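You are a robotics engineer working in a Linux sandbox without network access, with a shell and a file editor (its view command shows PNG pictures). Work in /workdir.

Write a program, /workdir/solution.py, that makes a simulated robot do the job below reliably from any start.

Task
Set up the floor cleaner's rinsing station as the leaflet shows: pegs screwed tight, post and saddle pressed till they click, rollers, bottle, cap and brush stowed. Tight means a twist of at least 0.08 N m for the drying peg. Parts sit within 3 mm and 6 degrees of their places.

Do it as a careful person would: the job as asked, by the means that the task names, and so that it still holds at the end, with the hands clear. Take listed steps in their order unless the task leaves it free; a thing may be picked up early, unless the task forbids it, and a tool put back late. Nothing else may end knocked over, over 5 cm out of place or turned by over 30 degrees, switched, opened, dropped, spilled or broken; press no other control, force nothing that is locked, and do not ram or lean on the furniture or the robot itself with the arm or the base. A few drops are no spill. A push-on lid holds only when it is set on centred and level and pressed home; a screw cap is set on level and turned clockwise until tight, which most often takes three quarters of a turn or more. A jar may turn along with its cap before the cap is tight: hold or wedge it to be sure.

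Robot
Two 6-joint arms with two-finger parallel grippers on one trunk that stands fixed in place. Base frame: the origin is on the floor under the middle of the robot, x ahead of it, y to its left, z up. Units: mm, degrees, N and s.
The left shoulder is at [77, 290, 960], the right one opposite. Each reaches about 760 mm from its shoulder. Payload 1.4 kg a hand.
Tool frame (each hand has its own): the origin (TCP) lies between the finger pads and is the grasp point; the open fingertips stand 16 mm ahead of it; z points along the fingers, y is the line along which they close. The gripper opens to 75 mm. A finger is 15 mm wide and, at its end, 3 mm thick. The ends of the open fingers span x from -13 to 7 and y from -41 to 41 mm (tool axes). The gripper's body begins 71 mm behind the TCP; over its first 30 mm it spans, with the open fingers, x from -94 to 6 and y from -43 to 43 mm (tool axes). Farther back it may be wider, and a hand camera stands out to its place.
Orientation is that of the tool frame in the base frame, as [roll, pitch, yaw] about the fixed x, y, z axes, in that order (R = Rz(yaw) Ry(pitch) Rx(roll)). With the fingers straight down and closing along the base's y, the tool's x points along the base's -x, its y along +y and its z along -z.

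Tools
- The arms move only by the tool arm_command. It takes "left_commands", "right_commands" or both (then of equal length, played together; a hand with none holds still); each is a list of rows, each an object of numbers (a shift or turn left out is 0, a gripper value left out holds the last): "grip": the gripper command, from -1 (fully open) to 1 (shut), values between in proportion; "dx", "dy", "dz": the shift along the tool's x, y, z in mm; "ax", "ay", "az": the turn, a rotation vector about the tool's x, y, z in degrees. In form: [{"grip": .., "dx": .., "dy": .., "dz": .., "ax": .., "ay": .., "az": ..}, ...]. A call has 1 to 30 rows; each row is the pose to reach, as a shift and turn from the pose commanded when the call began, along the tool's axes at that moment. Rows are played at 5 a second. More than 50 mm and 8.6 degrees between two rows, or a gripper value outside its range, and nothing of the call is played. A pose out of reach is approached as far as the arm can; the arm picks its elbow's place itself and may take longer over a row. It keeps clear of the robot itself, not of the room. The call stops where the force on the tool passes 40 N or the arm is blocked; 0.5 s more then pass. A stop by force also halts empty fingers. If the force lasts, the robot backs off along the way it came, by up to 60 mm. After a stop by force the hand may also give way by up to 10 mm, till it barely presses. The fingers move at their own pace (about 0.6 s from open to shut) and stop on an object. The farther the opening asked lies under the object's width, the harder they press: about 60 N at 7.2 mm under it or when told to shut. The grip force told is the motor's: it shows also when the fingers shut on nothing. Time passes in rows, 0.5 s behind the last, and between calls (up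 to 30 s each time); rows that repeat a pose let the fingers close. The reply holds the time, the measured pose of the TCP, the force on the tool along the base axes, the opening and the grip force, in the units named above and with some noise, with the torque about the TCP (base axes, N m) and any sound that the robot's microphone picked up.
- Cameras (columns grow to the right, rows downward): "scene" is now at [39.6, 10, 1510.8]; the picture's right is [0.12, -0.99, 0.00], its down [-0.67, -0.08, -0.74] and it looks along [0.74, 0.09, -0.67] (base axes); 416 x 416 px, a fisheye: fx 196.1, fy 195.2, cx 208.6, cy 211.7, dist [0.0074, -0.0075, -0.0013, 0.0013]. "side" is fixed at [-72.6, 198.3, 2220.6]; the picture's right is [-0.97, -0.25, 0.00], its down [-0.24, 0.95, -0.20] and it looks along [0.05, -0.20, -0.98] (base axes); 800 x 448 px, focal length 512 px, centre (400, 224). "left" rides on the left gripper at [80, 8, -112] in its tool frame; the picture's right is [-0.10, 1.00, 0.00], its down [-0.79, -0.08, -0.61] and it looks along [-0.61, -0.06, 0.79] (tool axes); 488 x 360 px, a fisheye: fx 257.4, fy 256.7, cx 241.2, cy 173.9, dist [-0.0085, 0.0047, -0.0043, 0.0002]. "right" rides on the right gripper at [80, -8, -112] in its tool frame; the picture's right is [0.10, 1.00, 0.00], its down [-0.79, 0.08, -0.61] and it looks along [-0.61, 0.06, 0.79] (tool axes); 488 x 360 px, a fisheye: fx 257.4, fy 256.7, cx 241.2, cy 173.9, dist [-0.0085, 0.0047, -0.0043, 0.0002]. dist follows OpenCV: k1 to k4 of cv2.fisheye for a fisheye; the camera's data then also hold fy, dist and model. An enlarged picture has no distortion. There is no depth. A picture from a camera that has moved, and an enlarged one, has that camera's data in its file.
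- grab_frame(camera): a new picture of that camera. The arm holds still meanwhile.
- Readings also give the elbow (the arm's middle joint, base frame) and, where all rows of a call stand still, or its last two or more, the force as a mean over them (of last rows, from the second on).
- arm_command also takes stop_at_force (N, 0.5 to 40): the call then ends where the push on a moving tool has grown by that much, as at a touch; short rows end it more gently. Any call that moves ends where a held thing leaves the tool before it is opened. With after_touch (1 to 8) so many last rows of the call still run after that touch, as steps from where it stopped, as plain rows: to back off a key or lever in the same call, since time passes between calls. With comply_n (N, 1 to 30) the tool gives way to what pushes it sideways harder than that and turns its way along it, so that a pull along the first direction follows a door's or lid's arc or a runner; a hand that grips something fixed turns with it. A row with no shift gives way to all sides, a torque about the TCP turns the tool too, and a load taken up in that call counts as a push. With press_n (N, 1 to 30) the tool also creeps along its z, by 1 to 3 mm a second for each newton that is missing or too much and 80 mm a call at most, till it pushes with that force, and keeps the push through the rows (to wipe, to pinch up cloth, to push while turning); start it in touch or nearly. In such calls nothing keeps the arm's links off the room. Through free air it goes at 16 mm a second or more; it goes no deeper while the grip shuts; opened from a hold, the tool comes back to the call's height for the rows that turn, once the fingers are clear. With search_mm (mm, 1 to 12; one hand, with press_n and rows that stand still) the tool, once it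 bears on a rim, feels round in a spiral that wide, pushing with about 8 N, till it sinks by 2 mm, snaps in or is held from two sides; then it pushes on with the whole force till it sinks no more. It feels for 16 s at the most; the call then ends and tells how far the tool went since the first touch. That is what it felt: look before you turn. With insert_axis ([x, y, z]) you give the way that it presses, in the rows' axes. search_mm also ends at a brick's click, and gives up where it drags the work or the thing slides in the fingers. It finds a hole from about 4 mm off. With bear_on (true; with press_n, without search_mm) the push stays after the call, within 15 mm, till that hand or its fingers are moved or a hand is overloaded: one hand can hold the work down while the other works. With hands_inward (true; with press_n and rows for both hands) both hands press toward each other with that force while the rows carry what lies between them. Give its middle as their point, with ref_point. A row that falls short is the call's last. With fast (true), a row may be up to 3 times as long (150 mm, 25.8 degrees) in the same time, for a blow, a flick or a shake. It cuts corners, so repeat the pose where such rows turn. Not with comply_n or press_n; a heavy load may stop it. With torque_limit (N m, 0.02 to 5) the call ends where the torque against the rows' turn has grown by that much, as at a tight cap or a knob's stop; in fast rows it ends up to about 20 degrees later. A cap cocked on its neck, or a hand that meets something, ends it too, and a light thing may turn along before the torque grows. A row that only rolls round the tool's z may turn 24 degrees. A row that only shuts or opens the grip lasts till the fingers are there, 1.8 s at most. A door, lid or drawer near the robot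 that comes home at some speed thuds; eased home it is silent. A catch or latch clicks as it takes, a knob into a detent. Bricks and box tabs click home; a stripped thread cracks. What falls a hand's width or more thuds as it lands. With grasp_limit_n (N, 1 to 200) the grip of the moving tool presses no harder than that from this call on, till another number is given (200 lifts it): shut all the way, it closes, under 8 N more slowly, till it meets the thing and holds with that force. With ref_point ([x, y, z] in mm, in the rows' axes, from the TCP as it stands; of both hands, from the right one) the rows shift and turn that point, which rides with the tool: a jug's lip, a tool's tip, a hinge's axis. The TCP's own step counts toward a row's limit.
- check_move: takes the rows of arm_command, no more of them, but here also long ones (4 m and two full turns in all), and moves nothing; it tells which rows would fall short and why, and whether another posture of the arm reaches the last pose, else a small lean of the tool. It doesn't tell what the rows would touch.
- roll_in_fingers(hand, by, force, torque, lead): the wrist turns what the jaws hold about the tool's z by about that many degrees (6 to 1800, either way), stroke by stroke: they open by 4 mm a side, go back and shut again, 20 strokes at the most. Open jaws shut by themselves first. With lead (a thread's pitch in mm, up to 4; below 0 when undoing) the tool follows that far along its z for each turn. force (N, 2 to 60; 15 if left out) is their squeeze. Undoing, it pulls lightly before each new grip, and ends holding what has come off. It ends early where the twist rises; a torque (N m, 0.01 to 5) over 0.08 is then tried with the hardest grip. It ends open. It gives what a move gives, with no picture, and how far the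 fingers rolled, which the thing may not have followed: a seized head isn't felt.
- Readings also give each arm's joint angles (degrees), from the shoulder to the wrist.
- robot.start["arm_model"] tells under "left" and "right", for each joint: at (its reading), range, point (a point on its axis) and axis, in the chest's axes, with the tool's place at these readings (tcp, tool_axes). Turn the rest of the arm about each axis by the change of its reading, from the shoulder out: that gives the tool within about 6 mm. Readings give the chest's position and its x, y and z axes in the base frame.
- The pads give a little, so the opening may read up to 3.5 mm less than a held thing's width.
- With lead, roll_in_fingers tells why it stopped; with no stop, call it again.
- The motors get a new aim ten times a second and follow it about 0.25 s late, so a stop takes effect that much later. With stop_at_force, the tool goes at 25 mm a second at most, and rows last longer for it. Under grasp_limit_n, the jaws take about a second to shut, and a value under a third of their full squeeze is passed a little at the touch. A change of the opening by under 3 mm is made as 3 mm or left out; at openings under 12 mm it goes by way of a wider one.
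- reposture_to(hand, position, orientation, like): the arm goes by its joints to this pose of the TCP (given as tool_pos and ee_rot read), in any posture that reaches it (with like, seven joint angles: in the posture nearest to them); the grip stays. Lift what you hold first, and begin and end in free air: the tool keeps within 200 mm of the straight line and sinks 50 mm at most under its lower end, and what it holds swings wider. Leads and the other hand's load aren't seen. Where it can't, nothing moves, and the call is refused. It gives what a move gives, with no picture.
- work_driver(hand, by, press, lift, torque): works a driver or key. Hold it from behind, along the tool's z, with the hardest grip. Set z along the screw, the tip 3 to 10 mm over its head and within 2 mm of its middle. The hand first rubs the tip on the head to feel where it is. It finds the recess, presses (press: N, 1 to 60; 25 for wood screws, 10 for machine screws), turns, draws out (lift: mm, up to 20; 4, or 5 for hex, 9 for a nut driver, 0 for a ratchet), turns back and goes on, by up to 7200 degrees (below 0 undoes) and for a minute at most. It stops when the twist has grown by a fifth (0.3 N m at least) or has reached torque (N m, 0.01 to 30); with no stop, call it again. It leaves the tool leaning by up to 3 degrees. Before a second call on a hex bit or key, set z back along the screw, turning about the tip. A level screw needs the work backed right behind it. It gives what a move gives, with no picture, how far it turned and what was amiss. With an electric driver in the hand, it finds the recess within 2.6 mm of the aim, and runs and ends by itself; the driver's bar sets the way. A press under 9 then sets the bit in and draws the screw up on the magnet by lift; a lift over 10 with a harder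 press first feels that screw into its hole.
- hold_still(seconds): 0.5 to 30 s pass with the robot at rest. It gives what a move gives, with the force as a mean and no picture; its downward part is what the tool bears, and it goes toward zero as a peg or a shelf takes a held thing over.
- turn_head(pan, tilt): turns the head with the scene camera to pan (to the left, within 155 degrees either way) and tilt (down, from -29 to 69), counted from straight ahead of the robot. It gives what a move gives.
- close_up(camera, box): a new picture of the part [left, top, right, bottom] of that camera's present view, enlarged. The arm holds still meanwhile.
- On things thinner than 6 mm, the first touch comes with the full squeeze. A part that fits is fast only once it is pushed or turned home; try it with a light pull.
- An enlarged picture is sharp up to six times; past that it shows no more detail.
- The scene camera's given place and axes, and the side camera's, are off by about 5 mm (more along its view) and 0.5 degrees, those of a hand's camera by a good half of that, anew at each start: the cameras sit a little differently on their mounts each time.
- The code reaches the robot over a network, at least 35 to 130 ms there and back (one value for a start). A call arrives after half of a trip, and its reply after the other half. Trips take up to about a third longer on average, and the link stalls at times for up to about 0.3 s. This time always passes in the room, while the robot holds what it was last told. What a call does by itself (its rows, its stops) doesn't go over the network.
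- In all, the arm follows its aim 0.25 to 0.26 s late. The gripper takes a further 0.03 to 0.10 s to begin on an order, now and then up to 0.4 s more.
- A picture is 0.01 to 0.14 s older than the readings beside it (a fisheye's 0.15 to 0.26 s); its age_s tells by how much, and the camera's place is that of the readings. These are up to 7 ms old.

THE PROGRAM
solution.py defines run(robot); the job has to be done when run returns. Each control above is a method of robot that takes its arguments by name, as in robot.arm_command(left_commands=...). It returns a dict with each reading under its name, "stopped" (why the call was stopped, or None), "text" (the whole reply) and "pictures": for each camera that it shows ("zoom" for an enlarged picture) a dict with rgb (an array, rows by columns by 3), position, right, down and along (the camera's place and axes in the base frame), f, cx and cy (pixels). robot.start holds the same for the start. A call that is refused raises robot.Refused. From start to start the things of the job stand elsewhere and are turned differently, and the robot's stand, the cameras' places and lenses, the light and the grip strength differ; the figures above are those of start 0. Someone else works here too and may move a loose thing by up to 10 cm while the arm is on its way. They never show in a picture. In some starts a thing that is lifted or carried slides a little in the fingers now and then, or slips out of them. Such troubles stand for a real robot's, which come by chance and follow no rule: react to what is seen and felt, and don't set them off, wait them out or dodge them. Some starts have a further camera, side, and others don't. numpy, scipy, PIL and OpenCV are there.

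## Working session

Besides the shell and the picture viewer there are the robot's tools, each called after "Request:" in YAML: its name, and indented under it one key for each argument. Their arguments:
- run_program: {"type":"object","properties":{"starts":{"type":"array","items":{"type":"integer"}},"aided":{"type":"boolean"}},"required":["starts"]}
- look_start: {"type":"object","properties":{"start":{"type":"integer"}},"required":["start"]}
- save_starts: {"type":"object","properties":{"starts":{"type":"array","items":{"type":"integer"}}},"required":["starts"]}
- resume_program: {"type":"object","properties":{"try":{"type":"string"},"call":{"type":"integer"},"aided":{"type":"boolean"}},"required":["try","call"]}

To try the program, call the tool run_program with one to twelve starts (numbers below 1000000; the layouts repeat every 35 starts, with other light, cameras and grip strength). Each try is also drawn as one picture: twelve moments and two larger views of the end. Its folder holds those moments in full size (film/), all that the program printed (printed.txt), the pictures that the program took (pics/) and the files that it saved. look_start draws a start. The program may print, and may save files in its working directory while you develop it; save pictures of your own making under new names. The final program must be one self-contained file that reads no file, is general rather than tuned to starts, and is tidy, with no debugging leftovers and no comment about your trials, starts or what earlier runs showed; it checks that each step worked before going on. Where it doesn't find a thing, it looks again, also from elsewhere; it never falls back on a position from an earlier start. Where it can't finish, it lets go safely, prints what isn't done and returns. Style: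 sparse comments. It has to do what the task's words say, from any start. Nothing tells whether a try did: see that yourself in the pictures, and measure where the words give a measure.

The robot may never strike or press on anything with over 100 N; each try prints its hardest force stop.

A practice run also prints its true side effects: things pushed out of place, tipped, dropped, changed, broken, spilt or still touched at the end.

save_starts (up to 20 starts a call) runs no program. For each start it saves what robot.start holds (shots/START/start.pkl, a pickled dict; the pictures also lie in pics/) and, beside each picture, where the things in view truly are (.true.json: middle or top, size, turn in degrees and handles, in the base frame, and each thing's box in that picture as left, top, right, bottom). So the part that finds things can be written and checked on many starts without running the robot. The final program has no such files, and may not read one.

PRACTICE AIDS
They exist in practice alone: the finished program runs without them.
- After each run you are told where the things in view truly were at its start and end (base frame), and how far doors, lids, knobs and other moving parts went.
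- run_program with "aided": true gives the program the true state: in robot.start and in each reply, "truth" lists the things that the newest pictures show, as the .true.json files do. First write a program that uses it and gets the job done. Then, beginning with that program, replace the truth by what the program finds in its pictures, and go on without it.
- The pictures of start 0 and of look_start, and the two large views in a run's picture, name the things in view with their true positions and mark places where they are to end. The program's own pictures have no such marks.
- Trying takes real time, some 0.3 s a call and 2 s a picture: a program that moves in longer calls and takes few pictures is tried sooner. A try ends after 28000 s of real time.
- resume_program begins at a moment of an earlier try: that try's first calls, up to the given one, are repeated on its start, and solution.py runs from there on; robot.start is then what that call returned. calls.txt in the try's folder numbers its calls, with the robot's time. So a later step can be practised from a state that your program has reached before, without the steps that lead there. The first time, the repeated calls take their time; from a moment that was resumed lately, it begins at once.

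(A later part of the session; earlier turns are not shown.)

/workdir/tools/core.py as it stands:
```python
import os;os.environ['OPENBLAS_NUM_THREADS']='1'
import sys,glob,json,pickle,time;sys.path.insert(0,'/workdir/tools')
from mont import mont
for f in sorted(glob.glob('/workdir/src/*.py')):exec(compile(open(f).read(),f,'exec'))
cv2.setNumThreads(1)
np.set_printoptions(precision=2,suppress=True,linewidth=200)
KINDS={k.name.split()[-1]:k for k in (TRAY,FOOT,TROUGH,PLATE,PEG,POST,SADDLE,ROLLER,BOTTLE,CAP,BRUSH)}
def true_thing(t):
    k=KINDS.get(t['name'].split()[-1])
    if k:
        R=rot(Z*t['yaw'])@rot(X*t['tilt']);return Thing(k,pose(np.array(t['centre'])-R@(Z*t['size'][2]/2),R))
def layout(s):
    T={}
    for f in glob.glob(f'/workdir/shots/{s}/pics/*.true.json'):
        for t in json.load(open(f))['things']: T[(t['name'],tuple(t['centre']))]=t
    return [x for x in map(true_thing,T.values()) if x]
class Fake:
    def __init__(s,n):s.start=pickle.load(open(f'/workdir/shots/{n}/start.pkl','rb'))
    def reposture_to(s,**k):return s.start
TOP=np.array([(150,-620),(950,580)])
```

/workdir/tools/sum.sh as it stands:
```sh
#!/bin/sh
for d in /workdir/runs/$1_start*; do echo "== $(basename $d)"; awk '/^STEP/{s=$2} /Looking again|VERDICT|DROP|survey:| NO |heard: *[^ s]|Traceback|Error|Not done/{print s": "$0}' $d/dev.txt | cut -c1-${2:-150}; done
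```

Request:
run_program:
  starts: [16,51,47,74,75,76,77,78]
  aided: true

```text
start 16: the program ran to its end; ended at 353 s after 251 calls; force stops 0; side effects: none; picture: runs/019_start16/film.png
truly, at the start (base frame, mm): station foot middle [365.0, -86.0, 765.0], turned -83.0 degrees; rinsing trough middle [224.0, 236.0, 765.0], turned -92.0 degrees; scrubbing plate middle [316.0, 233.0, 770.0], turned -92.0 degrees; long roller middle [441.0, -406.0, 813.0], turned -110.0 degrees; long roller middle [465.0, -482.0, 813.0], turned -91.0 degrees; small floor wash bottle middle [342.0, -398.0, 803.0], turned 67.0 degrees; measuring cap middle [213.0, -472.0, 755.0], turned -123.0 degrees; cleaning brush middle [359.0, -475.0, 811.0], turned -91.0 degrees; parking post middle [435.0, 161.0, 759.0], turned -74.0 degrees; parking saddle middle [459.0, 265.0, 760.0], turned -73.0 degrees; drying peg middle [255.0, -333.0, 790.0], turned -91.0 degrees; drying peg middle [254.0, -399.0, 790.0], turned -91.0 degrees; parts tray middle [358.0, -425.0, 752.0], turned -91.0 degrees; parts tray middle [342.0, 232.0, 746.0], turned -92.0 degrees
truly, at the end (base frame, mm): station foot middle [365.0, -86.0, 765.0], turned -83.0 degrees; rinsing trough middle [296.0, -75.0, 784.0], turned -83.0 degrees; scrubbing plate middle [316.0, 233.0, 770.0], turned -92.0 degrees; long roller middle [441.0, -406.0, 813.0], turned -110.0 degrees; long roller middle [465.0, -482.0, 813.0], turned -91.0 degrees; small floor wash bottle middle [342.0, -398.0, 803.0], turned 67.0 degrees; measuring cap middle [213.0, -472.0, 755.0], turned -123.0 degrees; cleaning brush middle [359.0, -475.0, 811.0], turned -91.0 degrees; parking post middle [435.0, 161.0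, 759.0], turned -74.0 degrees; parking saddle middle [459.0, 265.0, 760.0], turned -73.0 degrees; drying peg middle [255.0, -333.0, 790.0], turned -91.0 degrees; drying peg middle [254.0, -399.0, 790.0], turned -91.0 degrees; parts tray middle [358.0, -425.0, 752.0], turned -91.0 degrees; parts tray middle [342.0, 232.0, 746.0], turned -92.0 degrees

start 51: the program ran to its end; ended at 1512 s after 916 calls; force stops 0; side effects: none; picture: runs/019_start51/film.png
truly, at the start (base frame, mm): station foot middle [365.0, -86.0, 765.0], turned -83.0 degrees; rinsing trough middle [224.0, 236.0, 765.0], turned -92.0 degrees; scrubbing plate middle [316.0, 233.0, 770.0], turned -92.0 degrees; long roller middle [441.0, -406.0, 813.0], turned -110.0 degrees; long roller middle [465.0, -482.0, 813.0], turned -91.0 degrees; small floor wash bottle middle [342.0, -398.0, 803.0], turned 67.0 degrees; measuring cap middle [213.0, -472.0, 755.0], turned -123.0 degrees; cleaning brush middle [359.0, -475.0, 811.0], turned -91.0 degrees; parking post middle [435.0, 161.0, 759.0], turned -74.0 degrees; parking saddle middle [459.0, 265.0, 760.0], turned -73.0 degrees; drying peg middle [255.0, -333.0, 790.0], turned -91.0 degrees; drying peg middle [254.0, -399.0, 790.0], turned -91.0 degrees; parts tray middle [342.0, 232.0, 746.0], turned -92.0 degrees; parts tray middle [358.0, -425.0, 752.0], turned -91.0 degrees
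truly, at the end (base frame, mm): station foot middle [365.0, -86.0, 765.0], turned -83.0 degrees; rinsing trough middle [298.0, -93.0, 779.0], turned 97.0 degrees; scrubbing plate middle [298.0, -92.0, 788.0], turned -83.0 degrees; long roller middle [419.0, 13.0, 842.0], turned -22.0 degrees; long roller middle [440.0, -170.0, 842.0], turned -55.0 degrees; small floor wash bottle middle [252.0, -367.0, 767.0], turned 83.0 degrees; measuring cap middle [213.0, -472.0, 755.0], turned -123.0 degrees; cleaning brush middle [359.0, -475.0, 811.0], turned -91.0 degrees; parking post middle [433.0, -78.0, 821.0], turned 96.0 degrees; parking saddle middle [433.0, -78.0, 893.0], turned 97.0 degrees; drying peg middle [440.0, -170.0, 806.0], turned -103.0 degrees; drying peg middle [418.0, 13.0, 806.0], turned -60.0 degrees; parts tray middle [358.0, -425.0, 752.0], turned -91.0 degrees; parts tray middle [342.0, 232.0, 746.0], turned -92.0 degrees

start 47: the program ran to its end; ended at 1535 s after 985 calls; force stops 2, the hardest at 74 N; side effects: none; picture: runs/019_start47/film.png
truly, at the start (base frame, mm): station foot middle [287.0, -98.0, 765.0], turned 102.0 degrees; rinsing trough middle [259.0, 221.0, 765.0], turned -92.0 degrees; scrubbing plate middle [351.0, 217.0, 770.0], turned -92.0 degrees; long roller middle [452.0, -347.0, 813.0], turned -121.0 degrees; long roller middle [462.0, -494.0, 813.0], turned 0.0 degrees; small floor wash bottle middle [336.0, -352.0, 803.0], turned 172.0 degrees; measuring cap middle [323.0, -450.0, 755.0], turned 19.0 degrees; cleaning brush middle [374.0, -471.0, 811.0], turned -87.0 degrees; parking post middle [504.0, 149.0, 759.0], turned 4.0 degrees; parking saddle middle [504.0, 271.0, 760.0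], turned 132.0 degrees; drying peg middle [260.0, -336.0, 790.0], turned -87.0 degrees; drying peg middle [264.0, -402.0, 790.0], turned -87.0 degrees; parts tray middle [370.0, -421.0, 752.0], turned -87.0 degrees; parts tray middle [377.0, 215.0, 746.0], turned -92.0 degrees; leaflet middle [689.0, -67.0, 873.0], turned -93.0 degrees
truly, at the end (base frame, mm): station foot middle [287.0, -98.0, 765.0], turned 102.0 degrees; rinsing trough middle [354.0, -84.0, 779.0], turned -78.0 degrees; scrubbing plate middle [354.0, -84.0, 788.0], turned -78.0 degrees; long roller middle [242.0, -201.0, 842.0], turned -61.0 degrees; long roller middle [206.0, -21.0, 842.0], turned 55.0 degrees; small floor wash bottle middle [295.0, -144.0, 817.0], turned 20.0 degrees; measuring cap middle [296.0, -145.0, 870.0], turned 114.0 degrees; cleaning brush middle [276.0, -54.0, 825.0], turned -20.0 degrees; parking post middle [221.0, -112.0, 821.0], turned -78.0 degrees; parking saddle middle [221.0, -112.0, 893.0], turned -78.0 degrees; drying peg middle [243.0, -201.0, 806.0], turned -130.0 degrees; drying peg middle [206.0, -21.0, 806.0], turned -45.0 degrees; parts tray middle [374.0, -500.0, 752.0], turned -82.0 degrees

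start 74: the program ran to its end; ended at 1449 s after 965 calls; force stops 0; side effects: none; picture: runs/019_start74/film.png
truly, at the start (base frame, mm): station foot middle [350.0, -10.0, 765.0], turned 11.0 degrees; rinsing trough middle [279.0, 295.0, 765.0], turned -86.0 degrees; scrubbing plate middle [371.0, 302.0, 770.0], turned -86.0 degrees; long roller middle [544.0, -264.0, 813.0], turned 114.0 degrees; long roller middle [534.0, -355.0, 813.0], turned 32.0 degrees; small floor wash bottle middle [386.0, -289.0, 803.0], turned 56.0 degrees; measuring cap middle [341.0, -381.0, 755.0], turned 150.0 degrees; cleaning brush middle [411.0, -358.0, 811.0], turned -91.0 degrees; parking post middle [521.0, 348.0, 759.0], turned 178.0 degrees; parking saddle middle [471.0, 272.0, 760.0], turned -28.0 degrees; drying peg middle [307.0, -215.0, 790.0], turned -91.0 degrees; drying peg middle [305.0, -281.0, 790.0], turned -91.0 degrees; parts tray middle [410.0, -308.0, 752.0], turned -91.0 degrees; parts tray middle [397.0, 304.0, 746.0], turned -86.0 degrees
truly, at the end (base frame, mm): station foot middle [351.0, -9.0, 765.0], turned 12.0 degrees; rinsing trough middle [363.0, -69.0, 784.0], turned 12.0 degrees; scrubbing plate middle [363.0, -72.0, 793.0], turned -168.0 degrees; long roller middle [428.0, 73.0, 842.0], turned 145.0 degrees; long roller middle [248.0, 36.0, 842.0], turned 83.0 degrees; small floor wash bottle middle [306.0, -16.0, 817.0], turned -159.0 degrees; measuring cap middle [306.0, -14.0, 870.0], turned -91.0 degrees; cleaning brush middle [395.0, 3.0, 825.0], turned -34.0 degrees; parking post middle [337.0, 58.0, 821.0], turned 12.0 degrees; parking saddle middle [337.0, 58.0, 893.0], turned -168.0 degrees;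 drying peg middle [428.0, 72.0, 806.0], turned -89.0 degrees; drying peg middle [248.0, 36.0, 806.0], turned -47.0 degrees; parts tray middle [410.0, -308.0, 752.0], turned -91.0 degrees; parts tray middle [397.0, 304.0, 746.0], turned -86.0 degrees

start 75: the program ran to its end; ended at 1547 s after 1024 calls; force stops 0; side effects: none; picture: runs/019_start75/film.png
truly, at the start (base frame, mm): station foot middle [413.0, 119.0, 765.0], turned -88.0 degrees; rinsing trough middle [334.0, 415.0, 765.0], turned -90.0 degrees; scrubbing plate middle [426.0, 415.0, 770.0], turned -90.0 degrees; long roller middle [615.0, -34.0, 809.0], turned -142.0 degrees; long roller middle [539.0, -299.0, 813.0], turned 87.0 degrees; small floor wash bottle middle [407.0, -196.0, 803.0], turned -126.0 degrees; measuring cap middle [498.0, -200.0, 755.0], turned 104.0 degrees; cleaning brush middle [454.0, -265.0, 811.0], turned -90.0 degrees; parking post middle [514.0, 358.0, 759.0], turned 153.0 degrees; parking saddle middle [522.0, 470.0, 767.0], turned -90.0 degrees; drying peg middle [347.0, -125.0, 790.0], turned -90.0 degrees; drying peg middle [347.0, -191.0, 790.0], turned -90.0 degrees; parts tray middle [452.0, -215.0, 752.0], turned -90.0 degrees; parts tray middle [452.0, 415.0, 746.0], turned -90.0 degrees
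truly, at the end (base frame, mm): station foot middle [412.0, 151.0, 765.0], turned -83.0 degrees; rinsing trough middle [345.0, 143.0, 779.0], turned 97.0 degrees; scrubbing plate middle [346.0, 142.0, 788.0], turned 97.0 degrees; long roller middle [487.0, 67.0, 842.0], turned -139.0 degrees; long roller middle [466.0, 250.0, 842.0], turned 163.0 degrees; small floor wash bottle middle [410.0, 197.0, 817.0], turned -55.0 degrees; measuring cap middle [410.0, 197.0, 870.0], turned 127.0 degrees; cleaning brush middle [420.0, 106.0, 825.0], turned -30.0 degrees; parking post middle [480.0, 159.0, 821.0], turned 96.0 degrees; parking saddle middle [480.0, 159.0, 893.0], turned -84.0 degrees; drying peg middle [487.0, 67.0, 806.0], turned 16.0 degrees; drying peg middle [465.0, 250.0, 806.0], turned -78.0 degrees; parts tray middle [448.0, 433.0, 746.0], turned -90.0 degrees

start 76: the program ran to its end; ended at 1727 s after 1195 calls; force stops 0; side effects: none; picture: runs/019_start76/film.png
truly, at the start (base frame, mm): station foot middle [489.0, 102.0, 765.0], turned -101.0 degrees; rinsing trough middle [375.0, 439.0, 765.0], turned -95.0 degrees; scrubbing plate middle [500.0, 448.0, 770.0], turned -97.0 degrees; long roller middle [607.0, -118.0, 813.0], turned -27.0 degrees; long roller middle [563.0, -257.0, 813.0], turned -173.0 degrees; small floor wash bottle middle [508.0, -168.0, 803.0], turned 11.0 degrees; measuring cap middle [390.0, -299.0, 755.0], turned -2.0 degrees; cleaning brush middle [504.0, -265.0, 811.0], turned -90.0 degrees; parking post middle [609.0, 348.0, 759.0], turned -18.0 degrees; parking saddle middle [594.0, 447.0, 760.0], turned 84.0 degrees; drying peg middle [397.0, -125.0, 790.0], turned -90.0 degrees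; drying peg middle [397.0, -191.0, 790.0], turned -90.0 degrees; parts tray middle [492.0, 429.0, 746.0], turned -95.0 degrees; parts tray middle [502.0, -215.0, 752.0], turned -90.0 degrees
truly, at the end (base frame, mm): station foot middle [489.0, 102.0, 765.0], turned -101.0 degrees; rinsing trough middle [422.0, 115.0, 779.0], turned 79.0 degrees; scrubbing plate middle [421.0, 116.0, 788.0], turned -101.0 degrees; long roller middle [534.0, 0.0, 842.0], turned -28.0 degrees; long roller middle [570.0, 181.0, 842.0], turned 165.0 degrees; small floor wash bottle middle [500.0, 147.0, 817.0], turned 83.0 degrees; measuring cap middle [500.0, 146.0, 870.0], turned 82.0 degrees; cleaning brush middle [482.0, 57.0, 825.0], turned -44.0 degrees; parking post middle [555.0, 89.0, 821.0], turned 79.0 degrees; parking saddle middle [555.0, 89.0, 893.0], turned 78.0 degrees; drying peg middle [569.0, 180.0, 806.0], turned -49.0 degrees; drying peg middle [534.0, -1.0, 806.0], turned -71.0 degrees; parts tray middle [493.0, 429.0, 746.0], turned -95.0 degrees
truly, parts that move: brown carton left bottom flap turns from 90 (shut) to 0 (open) degrees: 0 at the start, 0 to 0 on the way, 0 at the end

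start 77: the program ran to its end; ended at 1555 s after 996 calls; force stops 0; side effects: none; picture: runs/019_start77/film.png
truly, at the start (base frame, mm): station foot middle [441.0, -13.0, 765.0], turned -3.0 degrees; rinsing trough middle [334.0, 291.0, 765.0], turned -91.0 degrees; scrubbing plate middle [426.0, 289.0, 770.0], turned -91.0 degrees; long roller middle [653.0, -260.0, 809.0], turned 137.0 degrees; long roller middle [502.0, -363.0, 813.0], turned 17.0 degrees; small floor wash bottle middle [448.0, -279.0, 803.0], turned -108.0 degrees; measuring cap middle [324.0, -364.0, 755.0], turned 154.0 degrees; cleaning brush middle [435.0, -341.0, 811.0], turned -90.0 degrees; parking post middle [555.0, 276.0, 759.0], turned 168.0 degrees; parking saddle middle [523.0, 342.0, 767.0], turned -91.0 degrees; drying peg middle [328.0, -202.0, 790.0], turned -90.0 degrees; drying peg middle [328.0, -268.0, 790.0], turned -90.0 degrees; parts tray middle [452.0, 289.0, 746.0], turned -91.0 degrees; parts tray middle [433.0, -291.0, 752.0], turned -90.0 degrees
truly, at the end (base frame, mm): station foot middle [441.0, -13.0, 765.0], turned -3.0 degrees; rinsing trough middle [447.0, -506.0, 761.0], turned 0.0 degrees; scrubbing plate middle [446.0, -506.0, 770.0], turned -180.0 degrees; long roller middle [538.0, 46.0, 842.0], turned 153.0 degrees; long roller middle [354.0, 58.0, 842.0], turned 84.0 degrees; small floor wash bottle middle [454.0, -234.0, 767.0], turned -22.0 degrees; measuring cap middle [324.0, -364.0, 755.0], turned 154.0 degrees; cleaning brush middle [435.0, -341.0, 811.0], turned -90.0 degrees; parking post middle [445.0, 55.0, 821.0], turned -3.0 degrees; parking saddle middle [445.0, 55.0, 893.0], turned 177.0 degrees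; drying peg middle [537.0, 46.0, 806.0], turned -44.0 degrees; drying peg middle [353.0, 57.0, 806.0], turned -57.0 degrees; parts tray middle [433.0, -291.0, 752.0], turned -90.0 degrees

start 78: the program ran to its end; ended at 1413 s after 928 calls; force stops 0; side effects: none; picture: runs/019_start78/film.png
truly, at the start (base frame, mm): station foot middle [516.0, 49.0, 765.0], turned -89.0 degrees; rinsing trough middle [387.0, 371.0, 765.0], turned -94.0 degrees; scrubbing plate middle [479.0, 364.0, 770.0], turned -94.0 degrees; long roller middle [613.0, -169.0, 813.0], turned 93.0 degrees; long roller middle [575.0, -287.0, 813.0], turned 140.0 degrees; small floor wash bottle middle [367.0, -300.0, 803.0], turned 115.0 degrees; measuring cap middle [433.0, -339.0, 755.0], turned -173.0 degrees; cleaning brush middle [499.0, -308.0, 811.0], turned -86.0 degrees; parking post middle [589.0, 329.0, 759.0], turned -98.0 degrees; parking saddle middle [629.0, 417.0, 760.0], turned -180.0 degrees; drying peg middle [382.0, -176.0, 790.0], turned -86.0 degrees; drying peg middle [387.0, -242.0, 790.0], turned -86.0 degrees; parts tray middle [493.0, -258.0, 752.0], turned -86.0 degrees; parts tray middle [505.0, 362.0, 746.0], turned -94.0 degrees
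truly, at the end (base frame, mm): station foot middle [515.0, 49.0, 765.0], turned -90.0 degrees; rinsing trough middle [447.0, 48.0, 779.0], turned 90.0 degrees; scrubbing plate middle [448.0, 48.0, 788.0], turned 90.0 degrees; long roller middle [581.0, -42.0, 842.0], turned 112.0 degrees; long roller middle [580.0, 142.0, 842.0], turned -174.0 degrees; small floor wash bottle middle [518.0, 95.0, 817.0], turned 176.0 degrees; measuring cap middle [517.0, 96.0, 870.0], turned -140.0 degrees; cleaning brush middle [518.0, 3.0, 825.0], turned -61.0 degrees; parking post middle [583.0, 50.0, 821.0], turned 90.0 degrees; parking saddle middle [583.0, 50.0, 893.0], turned 90.0 degrees; drying peg middle [579.0, 142.0, 806.0], turned -47.0 degrees; drying peg middle [580.0, -42.0, 806.0], turned -29.0 degrees; parts tray middle [505.0, 362.0, 746.0], turned -94.0 degrees
```

```bash
cd /workdir && tools/sum.sh 019 130; awk '/^STEP 1/,/^STEP 2/' runs/019_start16/dev.txt | grep -v "^ confirm" | cut -c1-190 | head -40
```

```text
== 019_start16
1: Looking again: the rinsing trough does not go in
1: Looking again: the rinsing trough does not go in
1: Looking again: the rinsing trough lies awkwardly in the fingers
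1: Looking again: the rinsing trough lies awkwardly in the fingers
1: Looking again: the rinsing trough lies awkwardly in the fingers
1: Looking again: the rinsing trough lies awkwardly in the fingers
1: Not done: rinsing trough, scrubbing plate, drying peg, drying peg, parking post, parking saddle, roller, roller, bottle, measur
1: VERDICT 331.4/1 328.3/0 382.6/0 247.2/0 246.6/90 368.4/90 420.7/0 238.2/0 358.7/0 470.7/0 344.1/0 t353 cpu93
== 019_start47
9: DROP bottle [ 292. -150.  863.]
9: Looking again: practice drop
9: Looking again: the right arm was stopped: stopped in row 1 (right hand): the force on the tool passed its limit at 42 N (the re
9: Looking again: the right arm was stopped: stopped in row 5 (right hand): the force on the tool passed its limit at 74 N (the re
9:   survey: GONE tra -7/20/15/58 [ 370. -430.  746.] err 49
9:   survey: GONE bru -92/-72/0/86 [ 373. -480.  811.] err 53
9: Looking again: the right arm was stopped: stopped in row 1 (right hand): the held thing left the tool; the commanded pose is no
9:   survey: GONE cap -144/-105/4/100 [ 322. -460.  755.] err 65
9:   survey: GONE bru 17/19/24/97 [ 387. -554.  806.] err 10
10: DROP measuring cap [ 294. -153.  905.]
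10: Looking again: practice drop
11: DROP brush [276. -62. 880.]
11: Looking again: practice drop
11: VERDICT 0.5/0 0.5/0 0.6/0 0.8/0 0.5/0 0.7/0 1.6/0 0.9/0 0.9/0 2.3/0 0.8/0 t1534 cpu217
== 019_start51
2: DROP scrubbing plate [300. -96. 847.]
2: Looking again: practice drop
5: Looking again: the parking post does not go in
9: DROP bottle [ 344. -398.  867.]
9: Looking again: practice drop
9: Looking again: no way to take the bottle to its place
9: Looking again: no way to take the bottle to its place
9: Looking again: no way to take the bottle to its place
9: Looking again: no way to take the bottle to its place
9: Looking again: no way to take the bottle to its place
9: Not done: bottle, measuring cap, brush
9: VERDICT 1.4/0 2.3/0 0.7/0 0.6/0 0.6/0 0.8/0 1.8/0 0.7/0 348.4/90 470.7/0 344.1/0 t1512 cpu260
== 019_start74
5: DROP parking post [532. 289. 843.]
5: Looking again: practice drop
6: DROP parking saddle [360.  72. 944.]
6: Looking again: practice drop
9: DROP bottle [307. -14. 862.]
9: Looking again: practice drop
9: Looking again: the right arm was stopped: stopped in row 17 (right hand): the held thing left the tool; the commanded pose is n
11: VERDICT 8.5/12 6.5/12 1.6/0 0.8/0 0.5/0 0.7/0 1.6/0 0.7/0 0.9/0 2.8/0 0.8/0 t1449 cpu173
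== 019_start75
3: DROP drying peg [465. 218. 847.]
3: Looking again: practice drop
4:  look34 [545] t919 l peg NO foH18 foS8 foW19 peH14 peS20 peW54 d [0.0, 0.0, 0.0, 0.0, 0.0, 0.0] arm [-1.1, -1.2, 0.6] 0.4 host 
4: Looking again: the drying peg is not home yet
4:   survey: GONE tra 71/68/29/92 [445. 421. 746.] err 13
4:   survey: GONE foo -30/4/16/99 [406. 124. 765.] err 28
4:   survey: GONE pos 9/21/18/100 [505. 364. 760.] err 15
4:   survey: GONE sad -22/-1/16/100 [514. 477. 766.] err 11
8: DROP roller [483.  75. 929.]
8: Looking again: practice drop
10: DROP measuring cap [ 491. -196.  785.]
10: Looking again: practice drop
11: VERDICT 0.6/0 1.7/0 0.7/0 0.6/0 0.6/0 0.8/0 1.8/0 0.7/0 1.7/0 1.9/0 0.6/0 t1546 cpu182
== 019_start76
5: Looking again: the parking post does not go in
5: Looking again: the parking post lies awkwardly in the fingers
7: DROP roller [ 454. -124.  841.]
7: Looking again: practice drop
7: Looking again: the roller lies awkwardly in the fingers
9: DROP bottle [ 506. -169.  866.]
9: Looking again: practice drop
10:    [1076] heard: thud
10: DROP measuring cap [ 449. -261.  896.]
10: Looking again: practice drop
11: VERDICT 0.3/0 1.6/0 0.4/0 0.5/0 0.8/0 0.9/0 1.2/0 0.8/0 0.6/0 1.3/0 0.6/0 t1727 cpu188
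== 019_start77
1: Looking again: the rinsing trough does not go in
2: DROP scrubbing plate [433. -93. 848.]
2: Looking again: practice drop
5: DROP parking post [360. 281. 791.]
5: Looking again: practice drop
9: DROP bottle [392. -22. 857.]
9: Looking again: practice drop
9:  look57 [831] t1268 r bottle* NO foH46 foS43 foW55 boH16 boS16 boW28 d [0.0, 0.0, 0.0, 0.0, 0.0, 0.0] arm [0.3, 1.5, -0.7] 0.2 
9: Looking again: cannot line up the bottle
9:  look58 [843] t1282 r bottle* NO trH69 trS60 boH32 boS15 d [0.0, 0.0, 0.0, 0.0, 0.0, 0.0] arm [0.0, 0.0, 0.0] 0.0 host [0.0] cp
9:  look59 [847] t1284 r bottle* NO trH65 trS62 boH33 boS17 d [0.0, 0.0, 0.0, 0.0, 0.0, 0.0] arm [0.0, 0.0, 0.0] 0.0 host [0.0] cp
9:  look60 [852] t1290 r bottle NO boH16 boS10 d [0.0, 0.0, 0.0, 0.0, 0.0, 0.0] arm [0.0, 0.0, 0.0] 0.0 host [] cpu0.1
9: Looking again: the bottle did not stay where it was put
9:   survey: GONE pla -4/1/22/88 [434. -93. 788.] err 16
9:   survey: GONE tro 23/14/29/99 [434. -93. 779.] err 16
1: Looking again: no way to take the rinsing trough to its place
2: Looking again: the fingers missed the scrubbing plate
2:   survey: GONE tro 18/11/28/99 [434. -93. 779.] err 16
1: Looking again: no way to take the rinsing trough to its place
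1: Looking again: the rinsing trough lies awkwardly in the fingers
1: Not done: rinsing trough, scrubbing plate, bottle, measuring cap, brush
1: VERDICT 19.0/0 19.3/0 1.4/0 0.8/0 0.5/0 0.7/0 2.8/0 1.8/0 238.4/90 380.0/0 332.0/0 t1555 cpu229
== 019_start78
2: DROP scrubbing plate [479. 368. 804.]
2: Looking again: practice drop
5: DROP parking post [587. 332. 786.]
5: Looking again: practice drop
7:    [674] heard: thud
7: DROP roller [ 578.  148. 1008.]
7: Looking again: practice drop
11: VERDICT 1.0/0 1.4/0 1.0/0 1.4/0 1.0/0 1.1/0 1.5/0 2.3/0 1.1/0 1.4/0 1.0/0 t1413 cpu167
STEP 1 rinsing trough 97
plan {6: 13, 3: 31, 5: 12}
 look14 [101] t186 l trough ok trH64 trS54 d [0.5, 0.3, -0.1, -0.2, 0.0, -0.1] arm [3.9, 0.9, 1.1] 0.3 host [] cpu0.2
  grasp left lean 23 rolled [ 6.02 -1.65 38.77] 58.0 60.6
 look15 [113] t201 l trough* ok foH56 foS61 trH43 trS60 d [4.9, -0.4, -1.9, -0.2, 0.6, 0.2] arm [1.7, 0.5, -0.6] 0.2 host [0.1] cpu0.4
 look16 [117] t204 l trough* ok foH50 foS60 trH45 trS60 d [-0.2, 0.2, -0.2, -0.2, 0.1, 0.1] arm [0.3, -0.2, -0.2] 0.0 host [0.3] cpu0.4
   level 0 height 6.8 [1.33 0.3 ] [ 4.  -3.5  1.4]
   wiggled, height 3.5
 look17 [129] t217 l trough* ok foH55 foS62 trH45 trS60 d [-0.0, -0.1, 0.3, 0.7, 0.0, 0.2] arm [-0.8, -0.1, -0.4] 0.1 host [0.2] cpu0.6
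 look18 [132] t219 l trough* ok foH54 foS60 trH48 trS60 d [-0.0, -0.0, 0.2, 0.2, 0.0, -0.0] arm [0.9, -0.3, 0.7] 0.2 host [0.2] cpu0.5
   level 0 height 4.2 [ 1.07 -0.19] [ 0.4 -0.8 -0.4]
   wiggled, height 4.9
 look19 [146] t235 l trough* ok foH56 foS63 trH46 trS59 d [0.2, 0.0, -0.3, 0.3, 0.1, 0.1] arm [-0.8, 0.2, -0.3] 0.2 host [0.1] cpu0.5
 look20 [152] t239 l trough* ok foH53 foS58 trH49 trS62 d [0.0, -0.0, 0.1, 0.2, 0.0, -0.1] arm [-0.4, -0.2, -0.2] 0.1 host [0.2] cpu0.6
   level 0 height 5.9 [ 0.99 -0.68] [-1.2  0.9  0.1]
   wiggled, height 6.9
Looking again: the rinsing trough does not go in
STEP 1 rinsing trough 173
 look21 [180] t270 l trough* ok foH56 foS63 trH44 trS61 d [-0.4, -0.2, 0.4, 1.3, -0.4, 0.1] arm [0.7, 0.2, 0.1] 0.1 host [0.2] cpu0.6
 look22 [187] t275 l trough* ok foH55 foS58 trH48 trS61 d [0.2, -0.1, -0.0, 0.1, 0.0, 0.1] arm [-1.9, -0.7, -1.2] 0.2 host [0.1] cpu0.6
   level 0 height 7.4 [ 2.66 -2.26] [ 1.8 -1.9  0.4]
   wiggled, height 7.2
 look23 [201] t291 l trough* ok foH57 foS63 trH51 trS58 d [-0.6, -0.1, 0.3, 0.9, -1.2, -0.1] arm [1.2, 0.4, 1.2] 0.2 host [0.1] cpu0.6
 look24 [208] t296 l trough* ok foH55 foS59 trH50 trS61 d [0.8, -0.1, -0.3, 0.3, -0.0, -0.1] arm [0.3, 0.1, -0.8] 0.1 host [0.2] cpu0.6
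   level 0 height 4.4 [ 0.56 -1.41] [0.6 1.9 0.6]
   wiggled, height 6.6
 look25 [220] t310 l trough* ok foH55 foS62 trH48 trS59 d [-0.7, -0.1, 0.4, 0.8, -1.4, -0.1] arm [0.0, -0.6, 0.5] 0.1 host [0.4] cpu0.6
 look26 [226] t314 l trough* ok foH55 foS59 trH51 trS62 d [0.4, -0.0, -0.3, 0.3, -0.3, -0.1] arm [0.0, 0.3, -0.4] 0.1 host [0.3] cpu0.6
   level 0 height 6.0 [-0.23 -0.61] [0.3 1.2 0.9]
   wiggled, height 3.3
Looking again: the rinsing trough does not go in
Looking again: the rinsing trough lies awkwardly in the fingers
Looking again: the rinsing trough lies awkwardly in the fingers
Looking again: the rinsing trough lies awkwardly in the fingers
Looking again: the rinsing trough lies awkwardly in the fingers
Not done: rinsing trough, scrubbing plate, drying peg, drying peg, parking post, parking saddle, roller, roller, bottle, measuring cap, brush
VERDICT 331.4/1 328.3/0 382.6/0 247.2/0 246.6/90 368.4/90 420.7/0 238.2/0 358.7/0 470.7/0 344.1/0 t353 cpu93
```

```bash
cd /workdir && for d in runs/019*; do awk '/^STEP/{s=$2} /level/{l=$2;h=$4} /wiggled/{printf "s%s L%s %s>%s | ", s,l,h,$3}' $d/dev.txt; echo; done; f(){ awk "/$2/,/$3/" runs/019_start$1/dev.txt | sed 's/^ confirm.* pla \([^ ]*\) .*tro \([^ ]*\) .*/ confirm pla \1 tro \2/' | cut -c1-${4:-170}; echo; }; f 47 "^DROP bottle" "^STEP 10" 330 | head -34;  f 74 "^DROP bottle" "VERDICT" | grep -v "look.*\(cap\|brush\)\|level\|wigg"
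```

```text
s1 L0 6.8>3.5 | s1 L0 4.2>4.9 | s1 L0 5.9>6.9 | s1 L0 7.4>7.2 | s1 L0 4.4>6.6 | s1 L0 6.0>3.3 | 
s2 L28 36.1>31.5 | 
s1 L0 6.5>4.0 | s1 L0 6.4>1.8 | s5 L14 23.3>23.2 | s5 L14 20.0>21.3 | s5 L14 20.2>21.8 | s5 L14 22.5>22.8 | s5 L14 18.9>14.2 | s6 L4.5 12.4>6.7 | 
s1 L0 5.9>3.1 | s10 L9 12.4>12.5 | s10 L9 13.6>13.9 | s10 L9 12.1>10.5 | s11 L22 25.1>25.8 | s11 L22 27.6>22.7 | 
s3 L2 9.4>6.4 | s4 L2 10.1>6.3 | 
s1 L0 4.3>2.7 | s3 L2 11.6>7.2 | s4 L2 8.7>6.9 | s5 L14 22.5>20.6 | s5 L14 23.0>20.1 | s5 L14 22.5>20.4 | s5 L14 19.6>19.0 | s5 L14 20.3>13.8 | s6 L4.5 10.7>11.1 | s6 L4.5 9.7>3.9 | s10 L9 14.0>11.4 | s11 L22 27.8>20.9 | 
s1 L0 4.9>8.1 | s1 L0 8.8>5.5 | s1 L0 8.6>8.5 | s3 L2 12.4>13.3 | s3 L2 11.1>11.1 | s4 L2 10.3>10.5 | s5 L14 21.4>16.1 | s8 L70 75.0>68.1 | 
s2 L28 32.7>30.0 | s3 L2 8.3>7.2 | s4 L2 11.5>13.4 | s5 L14 21.9>15.9 | s6 L4.5 10.3>3.4 | s10 L9 17.1>12.8 | s10 L9 13.8>8.7 | s11 L22 27.5>21.9 | 
DROP bottle [ 292. -150.  863.]
Looking again: practice drop
 confirm pla 84/40/67/76 tro 77/31/55/56
STEP 9 bottle 755
 look65 [767] t1207 r bottle* ok foH62 foS53 foW49 boH40 boS38 boW52 d [-1.3, -0.7, -17.0, -1.3, 0.5, -0.1] arm [0.0, -1.1, 1.3] 0.1 host [0.6] cpu0.8
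   [769] STOPPED stopped in row 1 (right hand): the force on the tool passed its limit at 42 N (the readings are from after the stop); the commanded pose is now the measured one
Looking again: the right arm was stopped: stopped in row 1 (right hand): the force on the tool passed its limit at 42 N (the readings are from after the stop); the commanded pose is now the measured one
   [774] STOPPED stopped in row 5 (right hand): the force on the tool passed its limit at 74 N (the readings are from after the stop); the commanded pose is now the measured one
Looking again: the right arm was stopped: stopped in row 5 (right hand): the force on the tool passed its limit at 74 N (the readings are from after the stop); the commanded pose is now the measured one
  survey: GONE tra -7/20/15/58 [ 370. -430.  746.] err 49
 find46 [787] 1 tray 111/91/65/51 [ 375. -489.  746.] [ 0.   -0.01  1.  ] err 10 cpu1
  survey: GONE bru -92/-72/0/86 [ 373. -480.  811.] err 53
 find47 [787] 1 brush 82/36/60/100 [ 388. -555.  806.] [-0.06 -0.    1.  ] err 23 cpu1
 find48 [787] 1 brush 79/37/58/100 [ 387. -554.  806.] [-0.06 -0.    1.  ] err 23 cpu1
 confirm pla 84/42/66/75 tro 76/39/53/53
STEP 9 bottle 787
   [794] STOPPED stopped in row 1 (right hand): the held thing left the tool; the commanded pose is now the measured one
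Looking again: the right arm was stopped: stopped in row 1 (right hand): the held thing left the tool; the commanded pose is now the measured one
  survey: GONE cap -144/-105/4/100 [ 322. -460.  755.] err 65
  survey: GONE bru 17/19/24/97 [ 387. -554.  806.] err 10
 find49 [810] 1 bottle 24/7/39/57 [ 269. -144.  833.] [-0.23  0.38  0.9 ] err 121 cpu2
 find50 [810] 1 measuring cap 124/51/64/100 [ 328. -534.  755.] [-0. -0.  1.] err 10 cpu1
 find51 [810] 1 brush 70/29/57/98 [ 382. -559.  810.] [-0. -0.  1.] err 11 cpu0
 find52 [812] 2 brush 75/34/57/99 [ 381. -559.  810.] [-0. -0.  1.] err 11 cpu2
 find53 [814] 2 measuring cap 111/21/73/100 [ 328. -534.  755.] [0. 0. 1.] err 10 cpu3
 find54 [817] 2 bottle 90/29/69/76 [ 305. -253.  779.] [-0.24  0.94  0.24] err 10 cpu3
 confirm pla 97/57/67/76 tro 71/37/52/53
STEP 9 bottle 817
 look66 [822] t1314 r bottle ok boH74 boS72 d [0.1, 0.4, -0.2, 0.2, 0.0, -0.1] arm [1.3, 0.6, -0.0] 0.2 host [] cpu0.2
  grasp right lean 18  [-0.69  3.94 77.  ] 46.0 44.3
 look67 [841] t1337 r bottle* ok boH68 boS59 d [-0.5, -0.8, 1.7, 2.5, 3.5, 0.9] arm [-1.2, -1.0, -2.0] 0.4 host [] cpu0.2
 look68 [847] t1342 r bottle* ok boH67 boS63 d [-0.0, 0.0, 0.0, 0.0, 0.1, -0.1] arm [0.4, -0.3, 0.7] 0.1 host [] cpu0.2
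 look69 [852] t1347 r bottle ok boH79 boS70 d [1.0, 0.3, 0.1, -0.3, -0.1, 1.0] arm [-0.5, 0.5, -0.9] 0.2 host [] cpu0.1
 look70 [858] t1358 l bottle ok boH77 boS67 d [-0.1, -0.3, 0.3, -0.1, -0.1, -0.2] arm [0.8, 0.8, -0.4] 0.2 host [] cpu0.2
DROP bottle [307. -14. 862.]
Looking again: practice drop
   [717] STOPPED stopped in row 17 (right hand): the held thing left the tool; the commanded pose is now the measured one
Looking again: the right arm was stopped: stopped in row 17 (right hand): the held thing left the tool; the commanded pose is now the measured one
 find50 [733] 1 bottle 119/49/65/100 [ 378. -236.  767.] [ 0.37 -0.93  0.01] err 3 cpu1
 find51 [735] 2 bottle 131/50/72/100 [ 378. -236.  767.] [ 0.37 -0.93  0.01] err 3 cpu2
 confirm pla 44/36/36/81 tro 48/-2/51/32
STEP 9 bottle 735
 look51 [740] t1197 r bottle ok boH70 boS65 d [0.3, 0.2, -0.1, -0.3, -0.0, -0.0] arm [-0.5, 1.8, -0.3] 0.2 host [] cpu0.2
  grasp right lean 15  [-0.59  3.37 70.35] 46.0 44.2
 look52 [756] t1217 r bottle* ok trH62 trS69 boH66 boS53 d [-0.7, 0.2, 1.8, -0.1, -0.2, -0.4] arm [0.1, 0.9, 1.2] 0.2 host [1.4] cpu0.4
 look53 [761] t1221 r bottle* ok trH62 trS69 boH69 boS51 d [-0.0, -0.0, 0.0, 0.0, -0.1, 0.1] arm [0.3, 1.2, -0.7] 0.5 host [2.4] cpu0.4
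 look54 [766] t1226 r bottle ok boH73 boS71 d [2.0, 2.6, 0.5, 0.2, 0.0, 0.1] arm [0.7, 1.3, -0.9] 0.2 host [] cpu0.1
 look55 [770] t1230 r bottle ok boH77 boS72 d [-0.7, -0.0, 1.2, -1.0, 0.9, 0.1] arm [-1.1, -0.4, 0.8] 0.5 host [] cpu0.2
  grasp right lean 32  [ 0.86  4.89 73.4 ] 46.0 44.5
 look56 [787] t1249 r bottle* ok foH19 foS48 foW64 boH61 boS64 boW59 d [-0.7, 0.6, 4.1, -0.3, -0.2, 0.6] arm [-0.6, -2.5, -1.6] 0.4 host [0.3] cpu0.9
 look57 [792] t1252 r bottle* ok foH29 foS47 foW64 boH64 boS58 boW58 d [-0.4, 0.1, 0.4, -0.0, -0.1, 0.0] arm [0.6, -1.0, -0.5] 0.2 host [0.4] cpu0.8
 look58 [801] t1261 r bottle ok foH51 foS43 foW67 boH61 boS58 boW68 d [-0.1, -0.2, 0.1, -0.2, 0.6, -0.7] arm [-1.0, 2.6, -0.2] 0.2 host [0.1] cpu0.3
   SEATED bottle False [ 0.45  0.16 -0.32] [ 0.1  -0.19]
 confirm pla 45/36/37/81 tro 40/-10/48/34
STEP 10 measuring cap 811
  grasp right lean 10  [ 2.17  3.76 22.36] 35.0 34.3
   SEATED measuring cap False [0.49 1.32 1.55] [-0.62 -0.02]
 confirm pla 52/44/37/82 tro 40/-4/47/35
STEP 11 brush 897
  grasp right lean 20  [ -2.65   0.96 113.97] 23.0 22.1
   SEATED brush False [0.62 0.73 0.19] [-0.87 -0.55]
 confirm pla 47/38/36/85 tro 29/-14/43/34
The rinsing station is set up.
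VERDICT 8.5/12 6.5/12 1.6/0 0.8/0 0.5/0 0.7/0 1.6/0 0.7/0 0.9/0 2.8/0 0.8/0 t1449 cpu173
```

```bash
cd /workdir && sed -n 738,745p runs/019_start47/calls.txt | cut -c1-150;  sed -n 766,779p runs/019_start47/calls.txt | cut -c1-250; ./py tools/replay.py 019_start47 65; ls runs/019_start47/film
```

```text
738 1169.8 s arm_command
739 1172.1 s arm_command
740 1173.1 s arm_command
741 1174.0 s reposture_to
742 1175.6 s arm_command
743 1178.0 s arm_command
744 1179.4 s arm_command
745 1181.6 s arm_command
766 1207.2 s close_up
767 1207.3 s close_up
768 1210.1 s arm_command
769 1211.1 s arm_command
770 1211.9 s reposture_to
771 1213.6 s arm_command
772 1214.6 s arm_command
773 1216.0 s arm_command
774 1217.5 s arm_command
775 1218.3 s reposture_to
776 1220.0 s arm_command
777 1221.0 s arm_command
778 1222.9 s arm_command
779 1228.6 s arm_command
65 bottle False [0.61, 0.51, 0.48, 0.28, 0.3, 0.46] was [-1.32 -8.1  43.73] now [-1.32 -8.35 43.92] 0.7s
00_0s.png
01_54s.png
02_106s.png
03_185s.png
04_258s.png
05_364s.png
06_506s.png
07_700s.png
08_916s.png
09_1138s.png
10_1333s.png
11_1535s.png
```

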